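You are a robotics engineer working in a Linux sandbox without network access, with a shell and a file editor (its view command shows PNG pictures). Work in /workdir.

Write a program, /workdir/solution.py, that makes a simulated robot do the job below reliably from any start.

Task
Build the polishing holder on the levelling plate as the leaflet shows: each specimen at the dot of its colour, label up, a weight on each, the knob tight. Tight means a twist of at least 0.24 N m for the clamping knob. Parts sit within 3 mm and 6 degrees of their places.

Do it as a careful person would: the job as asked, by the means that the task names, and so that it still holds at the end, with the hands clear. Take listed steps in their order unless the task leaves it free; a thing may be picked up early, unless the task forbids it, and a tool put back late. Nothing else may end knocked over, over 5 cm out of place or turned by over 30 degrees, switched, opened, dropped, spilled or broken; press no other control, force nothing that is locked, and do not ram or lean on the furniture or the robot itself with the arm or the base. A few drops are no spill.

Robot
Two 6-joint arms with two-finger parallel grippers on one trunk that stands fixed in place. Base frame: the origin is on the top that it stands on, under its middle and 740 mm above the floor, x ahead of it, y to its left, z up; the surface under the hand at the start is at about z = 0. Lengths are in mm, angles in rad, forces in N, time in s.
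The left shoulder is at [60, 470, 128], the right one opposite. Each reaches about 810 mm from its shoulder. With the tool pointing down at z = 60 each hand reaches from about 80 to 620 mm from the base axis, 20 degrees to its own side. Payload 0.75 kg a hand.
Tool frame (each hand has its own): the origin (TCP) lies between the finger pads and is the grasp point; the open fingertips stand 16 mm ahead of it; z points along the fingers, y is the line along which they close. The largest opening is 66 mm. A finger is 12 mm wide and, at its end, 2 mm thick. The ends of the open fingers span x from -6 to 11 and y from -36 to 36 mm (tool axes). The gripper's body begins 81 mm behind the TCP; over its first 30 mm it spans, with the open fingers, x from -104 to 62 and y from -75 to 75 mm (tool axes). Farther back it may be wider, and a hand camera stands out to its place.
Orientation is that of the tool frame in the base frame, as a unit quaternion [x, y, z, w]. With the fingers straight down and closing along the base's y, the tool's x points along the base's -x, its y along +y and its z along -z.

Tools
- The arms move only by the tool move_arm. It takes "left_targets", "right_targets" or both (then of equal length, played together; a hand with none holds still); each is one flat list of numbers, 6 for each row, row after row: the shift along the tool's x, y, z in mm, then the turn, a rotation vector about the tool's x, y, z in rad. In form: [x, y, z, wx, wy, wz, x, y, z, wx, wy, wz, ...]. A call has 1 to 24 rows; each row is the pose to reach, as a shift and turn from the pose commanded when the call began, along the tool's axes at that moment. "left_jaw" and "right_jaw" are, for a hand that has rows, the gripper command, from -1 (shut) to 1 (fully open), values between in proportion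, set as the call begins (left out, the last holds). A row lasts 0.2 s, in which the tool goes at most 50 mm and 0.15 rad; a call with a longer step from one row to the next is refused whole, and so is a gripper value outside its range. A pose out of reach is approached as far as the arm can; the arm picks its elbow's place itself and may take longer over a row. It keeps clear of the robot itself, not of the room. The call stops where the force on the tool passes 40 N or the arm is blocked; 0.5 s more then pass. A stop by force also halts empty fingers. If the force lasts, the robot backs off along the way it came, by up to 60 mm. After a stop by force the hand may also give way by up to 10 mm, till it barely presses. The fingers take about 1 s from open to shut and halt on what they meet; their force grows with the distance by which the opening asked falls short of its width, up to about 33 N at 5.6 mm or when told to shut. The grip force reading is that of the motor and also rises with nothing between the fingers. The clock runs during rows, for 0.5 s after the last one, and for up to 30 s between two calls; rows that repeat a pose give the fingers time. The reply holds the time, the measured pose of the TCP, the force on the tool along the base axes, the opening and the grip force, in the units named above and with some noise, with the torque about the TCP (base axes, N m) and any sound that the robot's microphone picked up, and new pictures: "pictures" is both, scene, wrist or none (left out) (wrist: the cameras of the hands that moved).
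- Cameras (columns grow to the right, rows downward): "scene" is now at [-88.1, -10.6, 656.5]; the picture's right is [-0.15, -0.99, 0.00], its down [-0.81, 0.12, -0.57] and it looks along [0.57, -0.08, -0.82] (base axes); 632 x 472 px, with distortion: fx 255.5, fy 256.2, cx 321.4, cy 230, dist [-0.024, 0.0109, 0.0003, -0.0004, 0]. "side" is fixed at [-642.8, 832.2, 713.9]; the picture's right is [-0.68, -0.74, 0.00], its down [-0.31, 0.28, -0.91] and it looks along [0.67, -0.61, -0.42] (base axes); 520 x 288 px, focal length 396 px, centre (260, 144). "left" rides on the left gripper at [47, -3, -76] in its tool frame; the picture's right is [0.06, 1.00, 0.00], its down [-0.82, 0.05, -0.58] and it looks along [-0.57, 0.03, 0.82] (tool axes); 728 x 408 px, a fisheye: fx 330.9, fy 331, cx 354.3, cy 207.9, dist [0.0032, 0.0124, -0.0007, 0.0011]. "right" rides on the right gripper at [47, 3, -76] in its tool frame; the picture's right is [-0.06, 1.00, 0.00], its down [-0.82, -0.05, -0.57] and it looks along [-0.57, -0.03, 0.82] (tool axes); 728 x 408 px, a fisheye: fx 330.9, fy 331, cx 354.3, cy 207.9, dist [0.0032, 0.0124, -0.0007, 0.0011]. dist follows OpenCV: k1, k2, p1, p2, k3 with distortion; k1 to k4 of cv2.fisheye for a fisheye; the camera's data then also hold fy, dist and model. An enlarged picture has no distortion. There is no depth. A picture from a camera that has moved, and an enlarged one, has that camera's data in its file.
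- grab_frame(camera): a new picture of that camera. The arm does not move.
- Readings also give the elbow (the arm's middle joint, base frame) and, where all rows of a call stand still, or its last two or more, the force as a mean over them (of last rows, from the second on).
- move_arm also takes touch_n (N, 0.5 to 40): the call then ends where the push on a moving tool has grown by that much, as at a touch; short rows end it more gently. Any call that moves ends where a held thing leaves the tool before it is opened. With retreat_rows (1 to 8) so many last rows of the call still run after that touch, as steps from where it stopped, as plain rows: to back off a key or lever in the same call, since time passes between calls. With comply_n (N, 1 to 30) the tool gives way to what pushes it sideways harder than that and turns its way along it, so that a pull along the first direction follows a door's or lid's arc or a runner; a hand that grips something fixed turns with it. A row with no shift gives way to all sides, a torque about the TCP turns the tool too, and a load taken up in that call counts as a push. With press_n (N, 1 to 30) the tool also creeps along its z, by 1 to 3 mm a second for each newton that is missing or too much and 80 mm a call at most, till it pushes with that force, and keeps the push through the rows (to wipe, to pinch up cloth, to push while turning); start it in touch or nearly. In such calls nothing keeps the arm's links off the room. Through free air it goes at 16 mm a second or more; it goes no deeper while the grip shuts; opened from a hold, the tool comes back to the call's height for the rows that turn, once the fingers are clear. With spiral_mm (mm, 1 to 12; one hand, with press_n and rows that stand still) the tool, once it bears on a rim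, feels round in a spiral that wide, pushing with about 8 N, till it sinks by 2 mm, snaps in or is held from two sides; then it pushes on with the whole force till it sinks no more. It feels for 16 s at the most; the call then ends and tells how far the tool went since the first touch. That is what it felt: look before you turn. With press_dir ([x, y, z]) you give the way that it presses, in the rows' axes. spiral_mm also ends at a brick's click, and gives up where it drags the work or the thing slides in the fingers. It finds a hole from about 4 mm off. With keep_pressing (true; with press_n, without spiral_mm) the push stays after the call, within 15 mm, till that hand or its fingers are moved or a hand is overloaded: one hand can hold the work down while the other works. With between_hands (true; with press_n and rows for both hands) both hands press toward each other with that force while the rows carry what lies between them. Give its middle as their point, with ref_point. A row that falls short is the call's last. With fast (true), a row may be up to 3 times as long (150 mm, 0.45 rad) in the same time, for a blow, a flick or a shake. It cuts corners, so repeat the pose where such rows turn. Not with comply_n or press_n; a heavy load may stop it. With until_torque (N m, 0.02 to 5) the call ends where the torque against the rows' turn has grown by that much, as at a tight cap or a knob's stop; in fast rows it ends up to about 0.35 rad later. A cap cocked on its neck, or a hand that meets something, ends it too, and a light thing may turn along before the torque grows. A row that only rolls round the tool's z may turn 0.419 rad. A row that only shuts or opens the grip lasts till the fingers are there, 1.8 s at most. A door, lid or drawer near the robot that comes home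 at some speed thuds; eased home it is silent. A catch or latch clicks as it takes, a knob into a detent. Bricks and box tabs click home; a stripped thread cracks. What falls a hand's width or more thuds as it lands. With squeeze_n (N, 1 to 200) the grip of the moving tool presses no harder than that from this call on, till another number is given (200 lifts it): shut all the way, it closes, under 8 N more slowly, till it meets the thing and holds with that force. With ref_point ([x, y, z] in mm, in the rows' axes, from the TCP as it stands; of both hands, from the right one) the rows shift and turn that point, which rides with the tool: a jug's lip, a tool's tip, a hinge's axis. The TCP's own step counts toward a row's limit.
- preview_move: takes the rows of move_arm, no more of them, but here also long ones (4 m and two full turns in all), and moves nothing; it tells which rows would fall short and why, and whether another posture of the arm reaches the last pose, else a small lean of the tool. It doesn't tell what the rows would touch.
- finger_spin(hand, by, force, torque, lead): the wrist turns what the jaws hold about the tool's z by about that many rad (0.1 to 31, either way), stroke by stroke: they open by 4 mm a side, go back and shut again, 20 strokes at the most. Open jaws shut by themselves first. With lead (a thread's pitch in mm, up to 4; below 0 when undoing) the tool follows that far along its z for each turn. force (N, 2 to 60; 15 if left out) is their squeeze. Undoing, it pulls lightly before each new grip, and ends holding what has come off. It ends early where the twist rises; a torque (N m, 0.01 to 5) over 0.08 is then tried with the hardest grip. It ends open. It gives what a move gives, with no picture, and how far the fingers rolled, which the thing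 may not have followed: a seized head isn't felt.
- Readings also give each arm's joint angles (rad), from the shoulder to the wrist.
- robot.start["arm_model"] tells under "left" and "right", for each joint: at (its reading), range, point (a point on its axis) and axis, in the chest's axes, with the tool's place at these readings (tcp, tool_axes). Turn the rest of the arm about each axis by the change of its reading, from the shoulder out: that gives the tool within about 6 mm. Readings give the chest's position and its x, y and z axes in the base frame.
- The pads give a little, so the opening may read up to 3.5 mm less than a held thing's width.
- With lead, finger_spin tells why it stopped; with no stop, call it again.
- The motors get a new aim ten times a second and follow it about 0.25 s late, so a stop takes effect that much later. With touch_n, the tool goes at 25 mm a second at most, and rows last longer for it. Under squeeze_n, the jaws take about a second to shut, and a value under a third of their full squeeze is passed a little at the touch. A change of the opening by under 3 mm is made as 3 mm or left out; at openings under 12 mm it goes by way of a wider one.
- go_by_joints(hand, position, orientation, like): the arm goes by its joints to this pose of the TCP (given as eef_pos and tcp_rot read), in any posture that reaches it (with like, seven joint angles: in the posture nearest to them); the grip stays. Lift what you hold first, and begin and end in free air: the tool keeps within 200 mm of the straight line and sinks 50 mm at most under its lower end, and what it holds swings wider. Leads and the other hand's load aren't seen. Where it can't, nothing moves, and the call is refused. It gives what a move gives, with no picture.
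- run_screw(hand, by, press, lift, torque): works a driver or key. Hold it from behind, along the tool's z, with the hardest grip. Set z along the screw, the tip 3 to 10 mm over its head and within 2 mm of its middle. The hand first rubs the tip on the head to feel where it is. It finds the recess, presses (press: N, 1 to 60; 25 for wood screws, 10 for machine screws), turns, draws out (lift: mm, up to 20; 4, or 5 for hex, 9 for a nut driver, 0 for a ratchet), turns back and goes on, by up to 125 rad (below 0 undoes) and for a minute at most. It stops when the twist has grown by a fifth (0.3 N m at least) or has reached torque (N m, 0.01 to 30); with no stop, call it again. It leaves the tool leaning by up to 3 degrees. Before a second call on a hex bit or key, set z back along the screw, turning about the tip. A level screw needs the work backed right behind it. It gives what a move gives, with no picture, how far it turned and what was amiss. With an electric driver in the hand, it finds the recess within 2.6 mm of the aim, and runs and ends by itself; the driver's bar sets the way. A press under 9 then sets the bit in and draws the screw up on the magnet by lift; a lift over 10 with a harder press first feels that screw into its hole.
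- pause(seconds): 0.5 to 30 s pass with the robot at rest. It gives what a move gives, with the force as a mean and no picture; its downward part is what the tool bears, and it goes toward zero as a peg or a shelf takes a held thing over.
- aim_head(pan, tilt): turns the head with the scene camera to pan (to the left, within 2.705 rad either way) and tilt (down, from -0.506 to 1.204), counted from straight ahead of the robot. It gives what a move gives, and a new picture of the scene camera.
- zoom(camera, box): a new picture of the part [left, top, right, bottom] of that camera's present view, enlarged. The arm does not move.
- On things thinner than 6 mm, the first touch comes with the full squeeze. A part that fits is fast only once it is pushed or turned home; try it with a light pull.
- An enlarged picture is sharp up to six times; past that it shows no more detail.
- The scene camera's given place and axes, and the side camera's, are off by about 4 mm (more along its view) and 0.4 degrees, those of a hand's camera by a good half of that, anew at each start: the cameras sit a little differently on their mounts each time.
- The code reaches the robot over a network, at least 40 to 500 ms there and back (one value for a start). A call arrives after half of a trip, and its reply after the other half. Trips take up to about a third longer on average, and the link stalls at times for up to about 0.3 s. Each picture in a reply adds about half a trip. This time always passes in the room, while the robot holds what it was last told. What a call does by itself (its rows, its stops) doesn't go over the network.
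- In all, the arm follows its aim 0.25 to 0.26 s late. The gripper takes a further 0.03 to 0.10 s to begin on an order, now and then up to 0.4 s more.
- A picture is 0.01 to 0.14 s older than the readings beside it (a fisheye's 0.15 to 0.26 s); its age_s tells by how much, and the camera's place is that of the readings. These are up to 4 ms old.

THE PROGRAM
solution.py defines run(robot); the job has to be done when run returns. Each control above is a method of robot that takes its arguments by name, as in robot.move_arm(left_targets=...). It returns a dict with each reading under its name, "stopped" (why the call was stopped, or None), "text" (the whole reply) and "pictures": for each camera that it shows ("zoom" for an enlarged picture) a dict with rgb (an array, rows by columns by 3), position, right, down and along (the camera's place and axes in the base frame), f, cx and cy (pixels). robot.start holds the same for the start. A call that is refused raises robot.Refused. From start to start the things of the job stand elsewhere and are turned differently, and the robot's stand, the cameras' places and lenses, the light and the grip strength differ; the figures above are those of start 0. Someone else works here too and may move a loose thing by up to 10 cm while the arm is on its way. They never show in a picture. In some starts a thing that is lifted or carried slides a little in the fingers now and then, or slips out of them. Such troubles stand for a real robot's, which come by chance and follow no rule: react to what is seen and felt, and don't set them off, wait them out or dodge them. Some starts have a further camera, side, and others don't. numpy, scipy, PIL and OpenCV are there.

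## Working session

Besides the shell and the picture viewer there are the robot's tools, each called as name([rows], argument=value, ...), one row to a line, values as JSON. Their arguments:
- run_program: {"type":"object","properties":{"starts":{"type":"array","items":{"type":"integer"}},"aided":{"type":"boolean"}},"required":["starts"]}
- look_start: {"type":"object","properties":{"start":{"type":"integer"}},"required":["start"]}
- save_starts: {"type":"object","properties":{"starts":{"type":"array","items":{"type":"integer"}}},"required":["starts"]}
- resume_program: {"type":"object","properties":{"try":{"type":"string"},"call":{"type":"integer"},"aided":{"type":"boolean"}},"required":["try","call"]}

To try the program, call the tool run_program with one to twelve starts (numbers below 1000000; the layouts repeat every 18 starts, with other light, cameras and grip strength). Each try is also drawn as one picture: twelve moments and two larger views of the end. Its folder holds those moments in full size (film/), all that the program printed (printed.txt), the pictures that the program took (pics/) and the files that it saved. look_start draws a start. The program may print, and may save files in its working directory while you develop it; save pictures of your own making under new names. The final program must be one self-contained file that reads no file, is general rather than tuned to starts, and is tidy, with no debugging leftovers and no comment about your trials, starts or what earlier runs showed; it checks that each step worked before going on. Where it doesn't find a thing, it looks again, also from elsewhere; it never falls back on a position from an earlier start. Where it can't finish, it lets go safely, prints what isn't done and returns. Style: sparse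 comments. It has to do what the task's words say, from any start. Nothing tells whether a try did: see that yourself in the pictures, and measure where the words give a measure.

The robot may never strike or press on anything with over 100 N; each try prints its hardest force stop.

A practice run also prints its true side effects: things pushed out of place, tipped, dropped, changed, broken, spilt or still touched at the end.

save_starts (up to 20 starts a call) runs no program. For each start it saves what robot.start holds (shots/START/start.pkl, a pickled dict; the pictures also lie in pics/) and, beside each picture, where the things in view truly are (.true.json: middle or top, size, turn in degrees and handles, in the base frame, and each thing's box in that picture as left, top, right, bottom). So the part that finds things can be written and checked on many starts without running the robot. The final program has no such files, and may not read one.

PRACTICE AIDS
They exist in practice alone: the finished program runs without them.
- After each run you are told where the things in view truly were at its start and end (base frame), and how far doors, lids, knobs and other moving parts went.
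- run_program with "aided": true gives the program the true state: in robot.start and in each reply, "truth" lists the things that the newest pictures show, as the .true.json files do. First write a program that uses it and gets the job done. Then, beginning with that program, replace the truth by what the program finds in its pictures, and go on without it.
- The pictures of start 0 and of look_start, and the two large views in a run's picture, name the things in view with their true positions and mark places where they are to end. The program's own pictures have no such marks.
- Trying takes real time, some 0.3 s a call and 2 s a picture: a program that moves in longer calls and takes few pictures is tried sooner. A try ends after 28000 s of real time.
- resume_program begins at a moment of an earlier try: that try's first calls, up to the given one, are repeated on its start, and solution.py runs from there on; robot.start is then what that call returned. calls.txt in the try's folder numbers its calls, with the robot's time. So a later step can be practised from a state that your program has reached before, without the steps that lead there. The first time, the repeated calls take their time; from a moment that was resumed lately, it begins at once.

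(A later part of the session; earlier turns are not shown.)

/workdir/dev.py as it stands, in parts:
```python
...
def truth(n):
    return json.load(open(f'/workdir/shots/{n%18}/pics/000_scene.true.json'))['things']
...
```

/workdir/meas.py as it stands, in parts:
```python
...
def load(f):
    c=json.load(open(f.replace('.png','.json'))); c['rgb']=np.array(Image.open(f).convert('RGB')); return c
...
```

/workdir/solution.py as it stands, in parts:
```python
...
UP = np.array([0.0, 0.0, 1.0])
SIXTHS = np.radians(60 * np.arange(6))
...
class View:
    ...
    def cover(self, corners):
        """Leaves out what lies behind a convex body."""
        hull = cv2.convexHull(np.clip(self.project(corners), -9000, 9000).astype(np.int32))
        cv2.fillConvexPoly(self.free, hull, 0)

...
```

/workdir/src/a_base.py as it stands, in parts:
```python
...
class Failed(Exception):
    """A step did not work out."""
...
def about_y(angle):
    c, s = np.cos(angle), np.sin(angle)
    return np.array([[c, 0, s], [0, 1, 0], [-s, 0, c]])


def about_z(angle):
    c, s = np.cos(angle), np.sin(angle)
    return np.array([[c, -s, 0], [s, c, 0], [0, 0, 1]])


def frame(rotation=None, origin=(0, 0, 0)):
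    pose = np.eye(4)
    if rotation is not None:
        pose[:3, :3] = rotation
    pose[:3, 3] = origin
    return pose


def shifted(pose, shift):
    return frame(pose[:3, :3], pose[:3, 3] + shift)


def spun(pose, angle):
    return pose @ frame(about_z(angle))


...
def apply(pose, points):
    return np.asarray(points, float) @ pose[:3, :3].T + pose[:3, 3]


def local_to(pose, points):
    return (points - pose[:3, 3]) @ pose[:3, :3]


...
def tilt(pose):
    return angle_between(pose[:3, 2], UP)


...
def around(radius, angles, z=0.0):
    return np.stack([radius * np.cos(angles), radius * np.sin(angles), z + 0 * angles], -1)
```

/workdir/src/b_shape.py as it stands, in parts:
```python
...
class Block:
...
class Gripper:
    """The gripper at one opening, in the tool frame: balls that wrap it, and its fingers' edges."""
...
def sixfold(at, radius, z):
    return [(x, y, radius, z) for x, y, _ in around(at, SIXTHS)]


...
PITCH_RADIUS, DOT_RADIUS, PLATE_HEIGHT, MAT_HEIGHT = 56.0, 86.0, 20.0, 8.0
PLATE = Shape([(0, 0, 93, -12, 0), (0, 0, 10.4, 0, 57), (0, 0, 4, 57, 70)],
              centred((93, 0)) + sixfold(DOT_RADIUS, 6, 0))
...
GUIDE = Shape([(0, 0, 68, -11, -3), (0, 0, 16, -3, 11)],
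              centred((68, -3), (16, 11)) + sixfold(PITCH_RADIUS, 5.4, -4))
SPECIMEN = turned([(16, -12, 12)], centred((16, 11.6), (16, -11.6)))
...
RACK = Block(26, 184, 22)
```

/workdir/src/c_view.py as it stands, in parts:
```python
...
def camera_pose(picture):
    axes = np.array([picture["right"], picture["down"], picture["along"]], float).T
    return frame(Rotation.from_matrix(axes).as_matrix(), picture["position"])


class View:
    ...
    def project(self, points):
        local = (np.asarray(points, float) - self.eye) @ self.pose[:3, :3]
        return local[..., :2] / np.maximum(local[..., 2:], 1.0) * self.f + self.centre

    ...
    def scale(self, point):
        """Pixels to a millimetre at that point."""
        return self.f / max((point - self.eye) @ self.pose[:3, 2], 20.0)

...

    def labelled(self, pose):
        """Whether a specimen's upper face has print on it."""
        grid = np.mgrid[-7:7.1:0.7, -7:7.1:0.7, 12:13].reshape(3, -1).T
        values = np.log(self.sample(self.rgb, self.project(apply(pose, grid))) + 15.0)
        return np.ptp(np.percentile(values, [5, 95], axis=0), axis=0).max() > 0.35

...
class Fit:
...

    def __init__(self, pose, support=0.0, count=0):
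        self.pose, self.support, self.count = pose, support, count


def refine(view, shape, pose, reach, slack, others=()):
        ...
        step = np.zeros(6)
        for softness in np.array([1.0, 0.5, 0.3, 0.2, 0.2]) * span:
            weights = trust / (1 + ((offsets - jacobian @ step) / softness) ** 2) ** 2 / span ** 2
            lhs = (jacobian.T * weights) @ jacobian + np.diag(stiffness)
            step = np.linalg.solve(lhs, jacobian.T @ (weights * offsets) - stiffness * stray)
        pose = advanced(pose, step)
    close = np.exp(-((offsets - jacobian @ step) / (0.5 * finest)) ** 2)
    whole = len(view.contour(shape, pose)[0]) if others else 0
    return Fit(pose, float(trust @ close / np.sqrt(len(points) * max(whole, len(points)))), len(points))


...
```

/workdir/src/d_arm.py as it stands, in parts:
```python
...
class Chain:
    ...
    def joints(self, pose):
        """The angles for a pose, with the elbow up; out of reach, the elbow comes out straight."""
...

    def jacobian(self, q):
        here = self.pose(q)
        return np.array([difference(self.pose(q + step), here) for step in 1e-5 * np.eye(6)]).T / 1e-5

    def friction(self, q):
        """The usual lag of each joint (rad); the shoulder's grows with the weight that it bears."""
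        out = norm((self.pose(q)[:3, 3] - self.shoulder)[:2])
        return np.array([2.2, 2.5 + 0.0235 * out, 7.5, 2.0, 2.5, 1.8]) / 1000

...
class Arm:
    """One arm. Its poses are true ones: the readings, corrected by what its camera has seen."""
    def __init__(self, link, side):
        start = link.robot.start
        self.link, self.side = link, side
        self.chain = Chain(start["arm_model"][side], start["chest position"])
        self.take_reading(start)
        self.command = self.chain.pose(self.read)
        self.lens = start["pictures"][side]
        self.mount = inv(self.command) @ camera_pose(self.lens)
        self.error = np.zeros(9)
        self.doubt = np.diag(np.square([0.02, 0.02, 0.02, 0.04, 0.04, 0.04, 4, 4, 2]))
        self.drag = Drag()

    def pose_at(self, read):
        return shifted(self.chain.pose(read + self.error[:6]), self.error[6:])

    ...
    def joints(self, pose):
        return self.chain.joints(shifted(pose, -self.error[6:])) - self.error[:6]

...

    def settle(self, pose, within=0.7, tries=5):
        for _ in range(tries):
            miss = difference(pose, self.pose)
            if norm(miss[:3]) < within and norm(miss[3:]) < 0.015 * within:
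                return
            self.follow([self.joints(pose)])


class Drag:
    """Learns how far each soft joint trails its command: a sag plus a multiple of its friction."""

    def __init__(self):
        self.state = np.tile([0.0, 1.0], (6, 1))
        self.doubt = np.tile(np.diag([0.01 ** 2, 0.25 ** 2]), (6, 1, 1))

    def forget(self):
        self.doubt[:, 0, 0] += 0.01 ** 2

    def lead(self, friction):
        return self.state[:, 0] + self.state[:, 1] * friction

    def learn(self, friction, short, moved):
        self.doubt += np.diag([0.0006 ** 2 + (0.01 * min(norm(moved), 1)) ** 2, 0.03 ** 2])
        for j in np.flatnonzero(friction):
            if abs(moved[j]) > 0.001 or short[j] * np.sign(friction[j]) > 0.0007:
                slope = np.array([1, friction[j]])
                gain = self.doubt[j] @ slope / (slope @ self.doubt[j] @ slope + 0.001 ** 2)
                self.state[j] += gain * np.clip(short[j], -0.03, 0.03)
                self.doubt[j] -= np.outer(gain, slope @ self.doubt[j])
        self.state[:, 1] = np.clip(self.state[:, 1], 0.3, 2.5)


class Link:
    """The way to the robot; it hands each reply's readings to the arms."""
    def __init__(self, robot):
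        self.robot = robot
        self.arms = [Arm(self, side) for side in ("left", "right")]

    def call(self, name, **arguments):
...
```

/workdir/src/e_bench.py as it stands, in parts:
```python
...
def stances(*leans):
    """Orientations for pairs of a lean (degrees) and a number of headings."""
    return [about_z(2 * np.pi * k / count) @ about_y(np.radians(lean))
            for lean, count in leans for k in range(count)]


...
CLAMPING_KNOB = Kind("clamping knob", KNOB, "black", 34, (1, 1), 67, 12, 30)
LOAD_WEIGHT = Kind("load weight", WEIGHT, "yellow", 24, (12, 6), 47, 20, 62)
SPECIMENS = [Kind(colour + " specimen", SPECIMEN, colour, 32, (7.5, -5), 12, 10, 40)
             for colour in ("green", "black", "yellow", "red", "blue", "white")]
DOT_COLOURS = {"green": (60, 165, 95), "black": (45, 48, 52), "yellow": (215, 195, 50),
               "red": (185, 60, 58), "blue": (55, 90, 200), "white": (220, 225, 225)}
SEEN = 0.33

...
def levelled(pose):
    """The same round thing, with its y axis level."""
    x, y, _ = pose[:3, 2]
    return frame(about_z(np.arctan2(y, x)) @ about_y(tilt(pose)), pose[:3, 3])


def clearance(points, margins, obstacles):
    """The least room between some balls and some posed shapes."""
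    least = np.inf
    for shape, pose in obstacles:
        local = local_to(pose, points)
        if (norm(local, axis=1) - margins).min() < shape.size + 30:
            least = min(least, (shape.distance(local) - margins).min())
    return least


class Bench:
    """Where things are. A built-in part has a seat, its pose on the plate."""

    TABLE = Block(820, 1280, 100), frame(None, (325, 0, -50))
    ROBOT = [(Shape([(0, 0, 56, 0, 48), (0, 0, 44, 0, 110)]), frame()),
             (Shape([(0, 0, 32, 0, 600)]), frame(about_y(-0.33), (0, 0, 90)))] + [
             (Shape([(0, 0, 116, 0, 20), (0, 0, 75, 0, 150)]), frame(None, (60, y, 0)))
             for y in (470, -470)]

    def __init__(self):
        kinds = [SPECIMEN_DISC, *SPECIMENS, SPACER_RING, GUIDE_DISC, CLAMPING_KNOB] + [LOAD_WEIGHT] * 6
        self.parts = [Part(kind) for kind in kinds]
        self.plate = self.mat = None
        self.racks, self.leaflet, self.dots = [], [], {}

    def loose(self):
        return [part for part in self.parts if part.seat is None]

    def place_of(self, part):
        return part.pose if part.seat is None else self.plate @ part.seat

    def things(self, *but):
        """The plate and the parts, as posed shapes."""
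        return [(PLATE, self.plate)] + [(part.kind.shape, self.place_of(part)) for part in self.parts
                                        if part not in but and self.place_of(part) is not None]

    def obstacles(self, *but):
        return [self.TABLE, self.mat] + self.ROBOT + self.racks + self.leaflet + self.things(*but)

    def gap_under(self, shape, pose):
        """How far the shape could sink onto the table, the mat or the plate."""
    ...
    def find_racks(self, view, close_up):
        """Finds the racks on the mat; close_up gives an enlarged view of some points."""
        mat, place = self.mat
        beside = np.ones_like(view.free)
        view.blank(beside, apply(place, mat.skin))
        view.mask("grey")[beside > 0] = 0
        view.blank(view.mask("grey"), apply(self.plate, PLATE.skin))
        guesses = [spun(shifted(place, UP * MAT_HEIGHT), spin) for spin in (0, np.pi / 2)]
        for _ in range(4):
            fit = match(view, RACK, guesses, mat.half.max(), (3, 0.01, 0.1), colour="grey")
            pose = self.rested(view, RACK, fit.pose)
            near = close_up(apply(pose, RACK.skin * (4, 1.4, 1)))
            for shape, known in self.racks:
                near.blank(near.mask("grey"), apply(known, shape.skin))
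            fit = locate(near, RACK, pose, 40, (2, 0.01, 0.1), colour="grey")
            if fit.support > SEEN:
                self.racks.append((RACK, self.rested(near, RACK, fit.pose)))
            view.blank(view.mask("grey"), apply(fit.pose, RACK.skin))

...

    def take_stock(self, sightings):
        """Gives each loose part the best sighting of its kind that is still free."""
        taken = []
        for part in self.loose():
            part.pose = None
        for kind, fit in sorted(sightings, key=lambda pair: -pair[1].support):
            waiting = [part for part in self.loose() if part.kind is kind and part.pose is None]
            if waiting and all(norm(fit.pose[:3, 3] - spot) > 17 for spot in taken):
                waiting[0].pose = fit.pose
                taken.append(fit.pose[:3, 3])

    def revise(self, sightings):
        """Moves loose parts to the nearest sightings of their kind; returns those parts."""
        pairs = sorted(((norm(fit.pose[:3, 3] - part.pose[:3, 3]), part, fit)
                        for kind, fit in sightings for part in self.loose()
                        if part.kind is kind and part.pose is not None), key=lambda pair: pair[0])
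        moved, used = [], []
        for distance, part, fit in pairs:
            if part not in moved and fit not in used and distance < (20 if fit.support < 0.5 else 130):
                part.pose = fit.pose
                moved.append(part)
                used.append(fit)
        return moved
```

View /workdir/v/a.png

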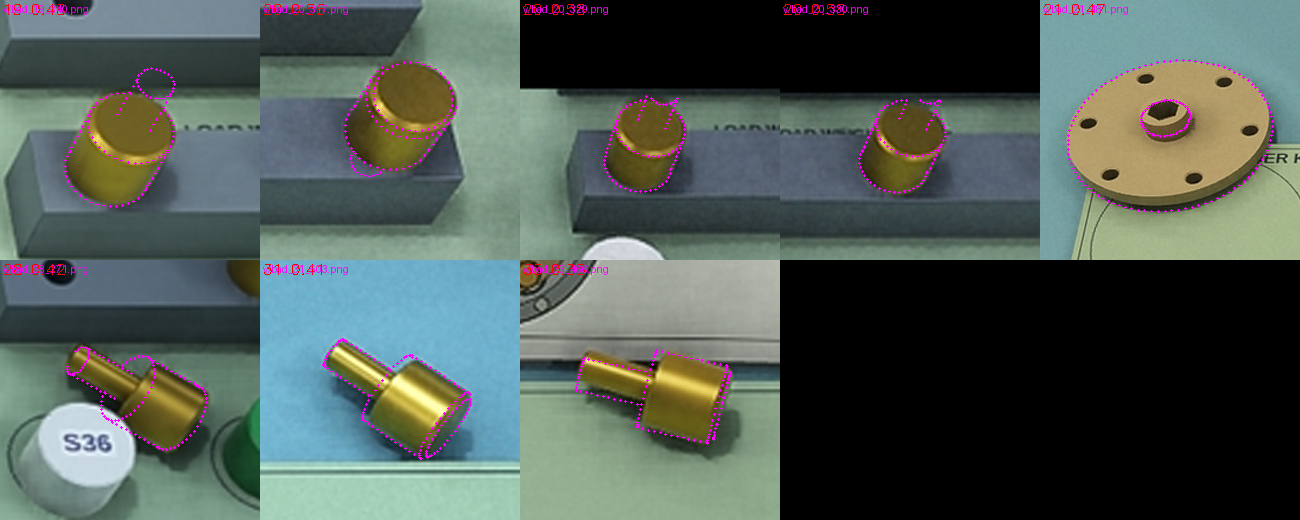

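```bash
cd /workdir && python3 - <<'E'
p='src/b_shape.py'; s=open(p).read()
s=s.replace("sixfold(PITCH_RADIUS, 5.4, -4))","sixfold(PITCH_RADIUS, 6, -3.25))")
open(p,'w').write(s)

p='src/c_view.py'; s=open(p).read()
s=s.replace('''    def labelled(self, pose):''','''    def cover(self, centres, radii):
        """Leaves out what some balls hide."""
        for centre, radius in zip(centres, radii):
            if (centre - self.eye) @ self.pose[:3, 2] > radius + 20:
                u, v = np.clip(self.project(centre), -9000, 9000)
                cv2.circle(self.free, (int(u), int(v)), int(radius * self.scale(centre)), 0, -1)

    def labelled(self, pose):''')
s=s.replace('''    def __init__(self, pose, support=0.0, count=0):
        self.pose, self.support, self.count = pose, support, count''','''    def __init__(self, pose, support=0.0):
        self.pose, self.support = pose, support''')
s=s.replace("max(whole, len(points)))), len(points))","max(whole, len(points)))))")
open(p,'w').write(s)

p='src/d_arm.py'; s=open(p).read()
s=s.replace('''        self.drag = Drag()

''','''        self.drag = Drag()
        link.arms.append(self)

''')
s=s.replace('''        self.robot = robot
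        self.arms = [Arm(self, side) for side in ("left", "right")]
''','''        self.robot, self.arms = robot, []
''')
s=s.replace('''    def jacobian(self, q):''','''    def links(self, q):
        """Points along the upper arm and the forearm."""
        tool = self.pose(q)
        elbow = self.shoulder + self.upper * (about_z(self.sense * q[0]) @ about_y(q[1] + self.bend))[:, 2]
        wrist = tool[:3, 3] - self.hand * tool[:3, 2]
        return np.vstack([np.linspace(self.shoulder, elbow, 8), np.linspace(elbow, wrist, 8)])

    def jacobian(self, q):''')
s=s.replace("gain = self.doubt[j] @ slope / (slope @ self.doubt[j] @ slope + 0.001 ** 2)","gain = self.doubt[j] @ slope / (slope @ self.doubt[j] @ slope + self.NOISE[j] ** 2)")
s=s.replace('''its friction."""

    def __init__(self):''','''its friction."""

    NOISE = np.array([1, 3, 4, 1.5, 3, 1.5]) / 1000

    def __init__(self):''')
a=s.index("    def settle("); b=s.index("class Drag")
s=s[:a].rstrip()+"\n\n\n"+s[b:]
s=s.replace('''        self.lens = start["pictures"][side]
        self.mount = inv(self.command) @ camera_pose(self.lens)
''','''        self.mount = inv(self.command) @ camera_pose(start["pictures"][side])
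''')
open(p,'w').write(s)

p='src/e_bench.py'; s=open(p).read()
s=s.replace("            if fit.support > SEEN:\n                self.racks","            if fit.support > 0.2:\n                self.racks")
s=s.replace("SEEN = 0.33","SEEN = 0.28")
a=s.index("def clearance("); b=s.index("class Bench")
s=s[:a]+'''def gaps(points, obstacles):
    """From each point to the nearest of some posed shapes, as far as that is near."""
    least = np.full(len(points), 200.0)
    for shape, pose in obstacles:
        local = local_to(pose, points)
        if (local ** 2).sum(1).min() < (shape.size + 75) ** 2:
            least = np.minimum(least, shape.distance(local))
    return least


'''+s[b:]
s=s.replace('''        self.racks, self.leaflet, self.dots = [], [], {}
''','''        self.racks, self.leaflet, self.strays, self.dots = [], [], [], {}
''')
s=s.replace('''        return [self.TABLE, self.mat] + self.ROBOT + self.racks + self.leaflet + self.things(*but)
''','''        fixtures = [self.TABLE, self.mat] + self.ROBOT + self.racks + self.leaflet
        return fixtures + self.strays + self.things(*but)

    def top(self):
        """The highest built-in disc, else the plate."""
        discs = [(part.kind.shape, self.place_of(part)) for part in self.parts
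                 if part.kind.wide and part.seat is not None]
        return discs[-1] if discs else (PLATE, self.plate)

    def seats(self, kind):
        """The free places for a kind; the holes of the top disc say exactly where."""
        if kind in SPECIMENS:
            angles = [self.dots[kind.colour]]
        elif kind is LOAD_WEIGHT:
            angles = SIXTHS
        else:
            return [shifted(self.plate, UP * kind.seat)]
        holes = apply(self.top()[1], around(PITCH_RADIUS, np.array(angles)))
        holes[:, 2] = self.plate[2, 3] + kind.seat
        taken = [self.place_of(part)[:3, 3] for part in self.parts if part.seat is not None]
        return [frame(self.plate[:3, :3], hole) for hole in holes
                if norm(taken - hole, axis=1).min() > 10]
''')
a=s.index("    def take_stock("); 
s=s[:a]+'''    def take_stock(self, sightings):
        """Gives each loose part the best free sighting of its kind, or else of its colour."""
        self.strays = []
        for part in self.loose():
            part.pose = None
        for key in (lambda kind: kind, lambda kind: kind.colour):
            for kind, fit in sorted(sightings, key=lambda pair: -pair[1].support):
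                waiting = [part for part in self.loose() if part.pose is None
                           and key(part.kind) == key(kind) and part.kind.wide == kind.wide]
                if waiting and all(norm(fit.pose[:3, 3] - pose[:3, 3]) > 17 for _, pose in self.things()):
                    waiting[0].pose = fit.pose

    def revise(self, sightings):
        """Moves loose parts to near sightings of their kind; returns those parts."""
        pairs = sorted(((norm(fit.pose[:3, 3] - part.pose[:3, 3]), part, fit)
                        for kind, fit in sightings for part in self.loose()
                        if part.kind is kind and part.pose is not None), key=lambda pair: pair[0])
        found = {}
        for distance, part, fit in pairs:
            if distance < 30 and part not in found and fit not in found.values():
                part.pose, found[part] = fit.pose, fit
        self.strays = [(kind.shape, fit.pose) for kind, fit in sightings
                       if fit.support > 0.5 and fit not in found.values()]
        return list(found)


'''
open(p,'w').write(s)
E
cat > src/f_plan.py <<'E'
# ---------------------------------------------------------------- planning

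DOWN = np.diag([-1.0, 1.0, -1.0])
LEANS = sorted({sign * lean for lean in (0, 12, 24, 36, 44, 52, 70, 90, 110, 128, 136, 144, 156, 168, 180)
                for sign in (-1, 1)} - {-180})
SPARE_TO_TAKE, SPARE_TO_LEAVE, APPROACH = 10.0, 6.0, 65.0
REGRASP_COST = 5.0


def grip(kind, lean, spin):
    """The tool's pose on a part, leaning from the part's axis by so many degrees."""
    pad = np.array([0.0 if kind is CLAMPING_KNOB else 3.0, 0.0, 10.0])
    pinch = frame(about_z(spin) @ about_y(np.radians(lean)), UP * kind.pinch[abs(lean) > 90])
    return pinch @ frame(DOWN, -DOWN @ pad)


def backed(tool, distance):
    return shifted(tool, -distance * tool[:3, 2])


class Planner:
    """Chooses the hand and the grip for a part, and a stop on the way where one grip won't do.

    A way is a hand with a grip. A table gives, for each way that works at a pose of the part,
    its cost and the pose of the part, turned about its axis as suits that way best.
    """

    def __init__(self, hands, bench, part):
        self.bench, self.part, self.kind = bench, part, part.kind
        wide = self.kind.wide
        self.ways = [(hand, lean, spin) for hand in hands for lean in LEANS
                     for spin in (SIXTHS[:3] / 3 if wide else (0.0,)) if not wide or abs(lean) <= 36]
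        self.goal = self.table(bench.seats(self.kind), "build")
        self.stops = None

    def table(self, poses, purpose):
        kind, obstacles = self.kind, self.bench.obstacles(self.part)
        gripper = Gripper(kind.width + (SPARE_TO_LEAVE if purpose == "build" else SPARE_TO_TAKE))
        poses = [spun(pose, spin) for pose in poses for spin in kind.spins]
        table = {}
        for way in self.ways:
            hand, lean, spin = way
            if purpose == "build" and kind is CLAMPING_KNOB and lean:
                continue
            held = grip(kind, lean, spin)
            options = [(self.strain(hand, pose @ held, purpose), pose) for pose in poses]
            for cost, pose in sorted(options, key=lambda option: option[0]):
                least = table.get(way, (np.inf,))[0]
                if cost >= least:
                    break
                cost += self.crowding(gripper, pose @ held, obstacles)
                if cost < least:
                    table[way] = cost, pose
        return table

    def strain(self, hand, tool, purpose):
        """What it costs the arm to work with this pose of the tool."""
        if tool[2, 2] > -0.5 or abs(tool[2, 1]) > 0.6:
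            return np.inf
        q = hand.joints(tool)
        above = [shifted(tool, UP * (self.kind.hover if purpose == "build" else 45))]
        above += [backed(tool, APPROACH)] * (purpose != "build")
        room = hand.chain.room(q)
        room = min(room, min(hand.chain.room(hand.joints(pose)) for pose in above) + 0.1) if room > 0 else 0
        if room < 0.1:
            return np.inf
        cost = (5 * max(0.5 - room, 0)) ** 2 + 0.04 * (q[3] ** 2 + q[5] ** 2)
        cost += 4 * (1 + tool[2, 2]) + 4 * tool[2, 1] ** 2
        if purpose == "build" and not self.kind.wide:
            cost += (max(local_to(tool, self.bench.top()[1][:3, 3])[0] + 10, 0) / 40) ** 2
        return cost

    @staticmethod
    def crowding(gripper, tool, obstacles):
        """What it costs to come so near to other things; nearness to what is below counts less."""
        poses = tool, shifted(tool, UP * 8), backed(tool, 30)
        points = np.vstack([apply(pose, gripper.points) for pose in poses])
        plain, *others = (gaps(points, obstacles).reshape(3, -1) - gripper.margins).min(1)
        if min(plain, *others) < -3:
            return np.inf
        return (max(3 - plain, 0) / 1.5) ** 2 + (max(11 - min(others), 0) / 6) ** 2

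    def choose(self, taking):
        """The way to take the part, its pose at the end of that move, and whether that is its seat."""
        routes = {way: (cost, pose, True) for way, (cost, pose) in self.goal.items()}

        def cheapest(table):
            return min(((table[way][0] + routes[way][0], way) for way in table if way in routes),
                       key=lambda pair: pair[0], default=(np.inf, None))

        if cheapest(taking)[0] > REGRASP_COST + 1:
            self.stops = self.stops or [self.table([pose], "stop") for pose in self.free_places()]
            for stop in self.stops * 2:
                rest = cheapest(stop)[0] + REGRASP_COST
                for way, (cost, pose) in stop.items():
                    if cost + rest < routes.get(way, (np.inf,))[0]:
                        routes[way] = cost + rest, pose, False
        cost, way = cheapest(taking)
        if way is None:
            raise Failed(f"no way to take the {self.kind.name}")
        trace("plan", self.kind.name, way[0].side, way[1], cost, taking[way][0], routes[way])
        return way, *routes[way][1:]

    def free_places(self):
        """Poses in which the part can rest in the open, upright or lying."""
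        bench, shape = self.bench, self.kind.shape
        mat, place = bench.mat
        spots = np.mgrid[130:470:20, -330:331:20, 8:9].reshape(3, -1).T.astype(float)
        edge = abs(abs(local_to(place, spots))[:, :2] - mat.half[:2]).min(1)
        room = gaps(spots, bench.ROBOT + bench.racks + bench.leaflet + bench.things(self.part))
        room = np.minimum(room - shape.size, 60) * (edge > shape.size + 8) - 0.03 * abs(spots[:, 1])
        chosen = []
        for spot in spots[np.argsort(-room)[:(room > 15).sum()]]:
            if all(norm(spot - other) > 110 for other in chosen):
                chosen.append(spot)
        rotations = [] if self.kind is LOAD_WEIGHT else stances((0, 1))
        if not self.kind.wide and (self.kind is LOAD_WEIGHT or tilt(self.part.pose) > 0.8):
            rotations += stances((90, 8))
        poses = [frame(rotation, spot) for spot in chosen[:6] for rotation in rotations]
        return [shifted(pose, -UP * bench.gap_under(shape, pose)) for pose in poses]


E
cat > t3.py <<'E'
# offline planner check with true poses
from dev import *
import time
def trace(*a):
    if a[0]=='plan': LOG.append(a)
import dev; dev.trace=trace
LOG=[]
class R: pass
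def one(n):
    r=R(); r.start=pickle.load(open(f'shots/{n}/start.pkl','rb')); link=Link(r); hands=[Arm(link,s) for s in('left','right')]
    b=Bench(); T=truth(n); py={0:-110,1:-110,10:-110,3:-60,7:40,8:40}.get(n,-10)
    b.plate=frame(about_z(np.pi/6),(270,py,20)); b.mat=Block(320,760,16),frame(None,(320,py,0))
    b.racks=[(RACK,frame(None,(x,py-230,19))) for x in(320,380)]
    b.leaflet=[(Block(30,456,700),frame(about_y(.47),(512,py-20,0))@frame(None,(15,0,0)))]
    b.dots=dict(zip(DOT_COLOURS,np.radians([-120,-60,0,60,120,180])))
    rng=np.random.default_rng(n); out=[]; t0=time.time()
    for p in b.parts:
        t=[t for t in T if t['name']==p.kind.name]
        if not t: out.append('absent '+p.kind.name); p.pose=frame(None,(650,-500,12)); p.skip=1; continue
        t=t[0]; T.remove(t); az=rng.uniform(0,6.28) if t['tilt']>45 else np.arctan2((t['centre'][1]-py)*(abs(t['centre'][1]-py)>355),(t['centre'][0]-320)*(abs(t['centre'][0]-320)>135))
        p.pose=frame(about_z(az)@about_y(np.radians(t['tilt'])),t['centre'])
    for p in b.parts:
        line=''
        for hop in range(3):
            if hasattr(p,'skip'): p.seat=inv(b.plate)@b.seats(p.kind)[0]; break
            try:
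                pl=Planner(hands,b,p); way,pose,done=pl.choose(pl.table([p.pose],'take'))
            except Failed as e:
                line+=f' FAIL at {p.pose[:3,3].round()} tilt {np.degrees(tilt(p.pose)):.0f} goal {len(pl.goal)}'; p.seat=inv(b.plate)@b.seats(p.kind)[0]; break
            l=LOG[-1]; line+=f' {l[2][0]}{l[3]}:{l[5]:.1f}+{l[4]-l[5]:.1f}'
            if l[5]>3: line+=f'@{p.pose[:2,3].round()}t{np.degrees(tilt(p.pose)):.0f}'
            if done: p.seat=inv(b.plate)@pose; break
            p.pose=levelled(pose)
        out.append(p.kind.name.split()[0][:3]+line)
    return f'{n} {time.time()-t0:.0f}s '+' | '.join(out)
if __name__=='__main__':
    from multiprocessing import Pool
    with Pool(2) as P: print('\n'.join(P.map(one,[int(a) for a in sys.argv[1:]] or range(18),1)))
E
export OMP_NUM_THREADS=1; time python3 t3.py 0 2 7 13
```

```text
0 4s spe r-12:0.4+0.2 | gre r0:0.0+0.0 | bla r0:0.0+0.0 | yel r0:0.0+0.1 | red r0:0.1+0.1 | blu r0:0.0+0.0 | whi r0:0.0+0.0 | spa l24:1.2+0.7 | gui l-24:0.4+0.5 | cla l0:0.0+5.1 r0:0.0+0.1 | loa r0:0.0+0.0 | loa r0:0.0+0.0 | loa r0:0.0+0.0 | loa r0:0.0+0.0 | loa r0:0.0+0.1 | loa r0:0.0+0.1
2 6s spe l0:0.0+0.2 | gre r0:0.0+0.0 | bla r0:0.0+0.0 | yel r0:0.1+0.0 | red r0:0.0+0.0 | blu r0:0.0+0.3 | whi r0:0.0+0.4 | spa l0:0.0+0.2 | gui l0:0.0+0.2 | cla l0:0.4+0.1 | loa r0:0.0+0.0 | loa r0:0.0+0.0 | loa r0:0.0+0.0 | loa r0:0.0+0.0 | loa r128:1.8+8.7 r-44:1.3+1.5 | loa r12:0.1+0.3
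7 3s spe l0:0.0+0.2 | gre r-12:0.1+0.2 | bla r0:0.0+0.0 | yel r12:0.2+0.1 | red r12:0.2+0.2 | blu r12:0.1+0.7 | whi l-24:0.4+0.9 | spa l12:0.2+0.2 | gui l0:0.0+0.2 | cla l0:0.0+0.1 | loa r0:0.0+0.0 | loa r0:0.0+0.0 | loa r-12:0.1+0.1 | loa r-12:0.1+0.1 | loa r24:0.4+0.6 | loa r24:0.4+0.6
13 6s spe l0:0.0+0.2 | gre r0:0.0+0.0 | bla r0:0.0+0.0 | yel r0:0.0+0.0 | red r0:0.0+0.0 | blu r12:0.1+0.3 | whi r0:0.0+0.4 | spa l0:0.0+0.2 | gui l0:0.0+0.2 | cla l0:0.3+0.1 | loa r0:0.0+0.0 | loa r0:0.0+0.0 | loa r0:0.0+0.0 | loa r136:1.3+8.8 r-44:1.2+1.3 | loa r12:0.1+0.3 | loa r-44:2.2+1.5
real	0m12.133s
user	0m19.433s
sys	0m0.117s
```

```bash
cd /workdir && export OMP_NUM_THREADS=1; python3 t3.py | python3 -c "
import sys,re
for l in sys.stdin:
    h,*r=l.strip().split(' | '); n=h.split()[0]; r=[' '.join(h.split()[2:])]+r
    print(n,' | '.join(x for x in r if 'FAIL' in x or 'abs' in x or any(float(a)>1 for a in re.findall(r'\d+\.\d',x))))"
```

```text
0 spa l24:1.2+0.7 | cla l0:0.0+5.1 r0:0.0+0.1
1 spa l24:1.2+0.7 | cla l0:0.0+5.1 r0:0.0+0.1
2 loa r128:1.8+8.7 r-44:1.3+1.5
3 cla l0:0.0+5.1 r0:0.0+0.1
4 
5 
6 loa r128:1.8+8.4 r-44:1.3+1.3
7 
8 
9 
10 cla l0:0.0+5.1 r0:0.0+0.1 | loa r-110:0.4+7.8 l-44:1.3+1.2
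11 
12 loa r-90:8.7+7.6@[ 498. -161.]t90 r-44:1.3+1.3
13 loa r136:1.3+8.8 r-44:1.2+1.3 | loa r-44:2.2+1.5
14 
15 loa r128:0.5+8.5 r-44:1.3+1.3 | loa r90:0.1+7.6 r-44:1.3+1.3
16 
17 
```

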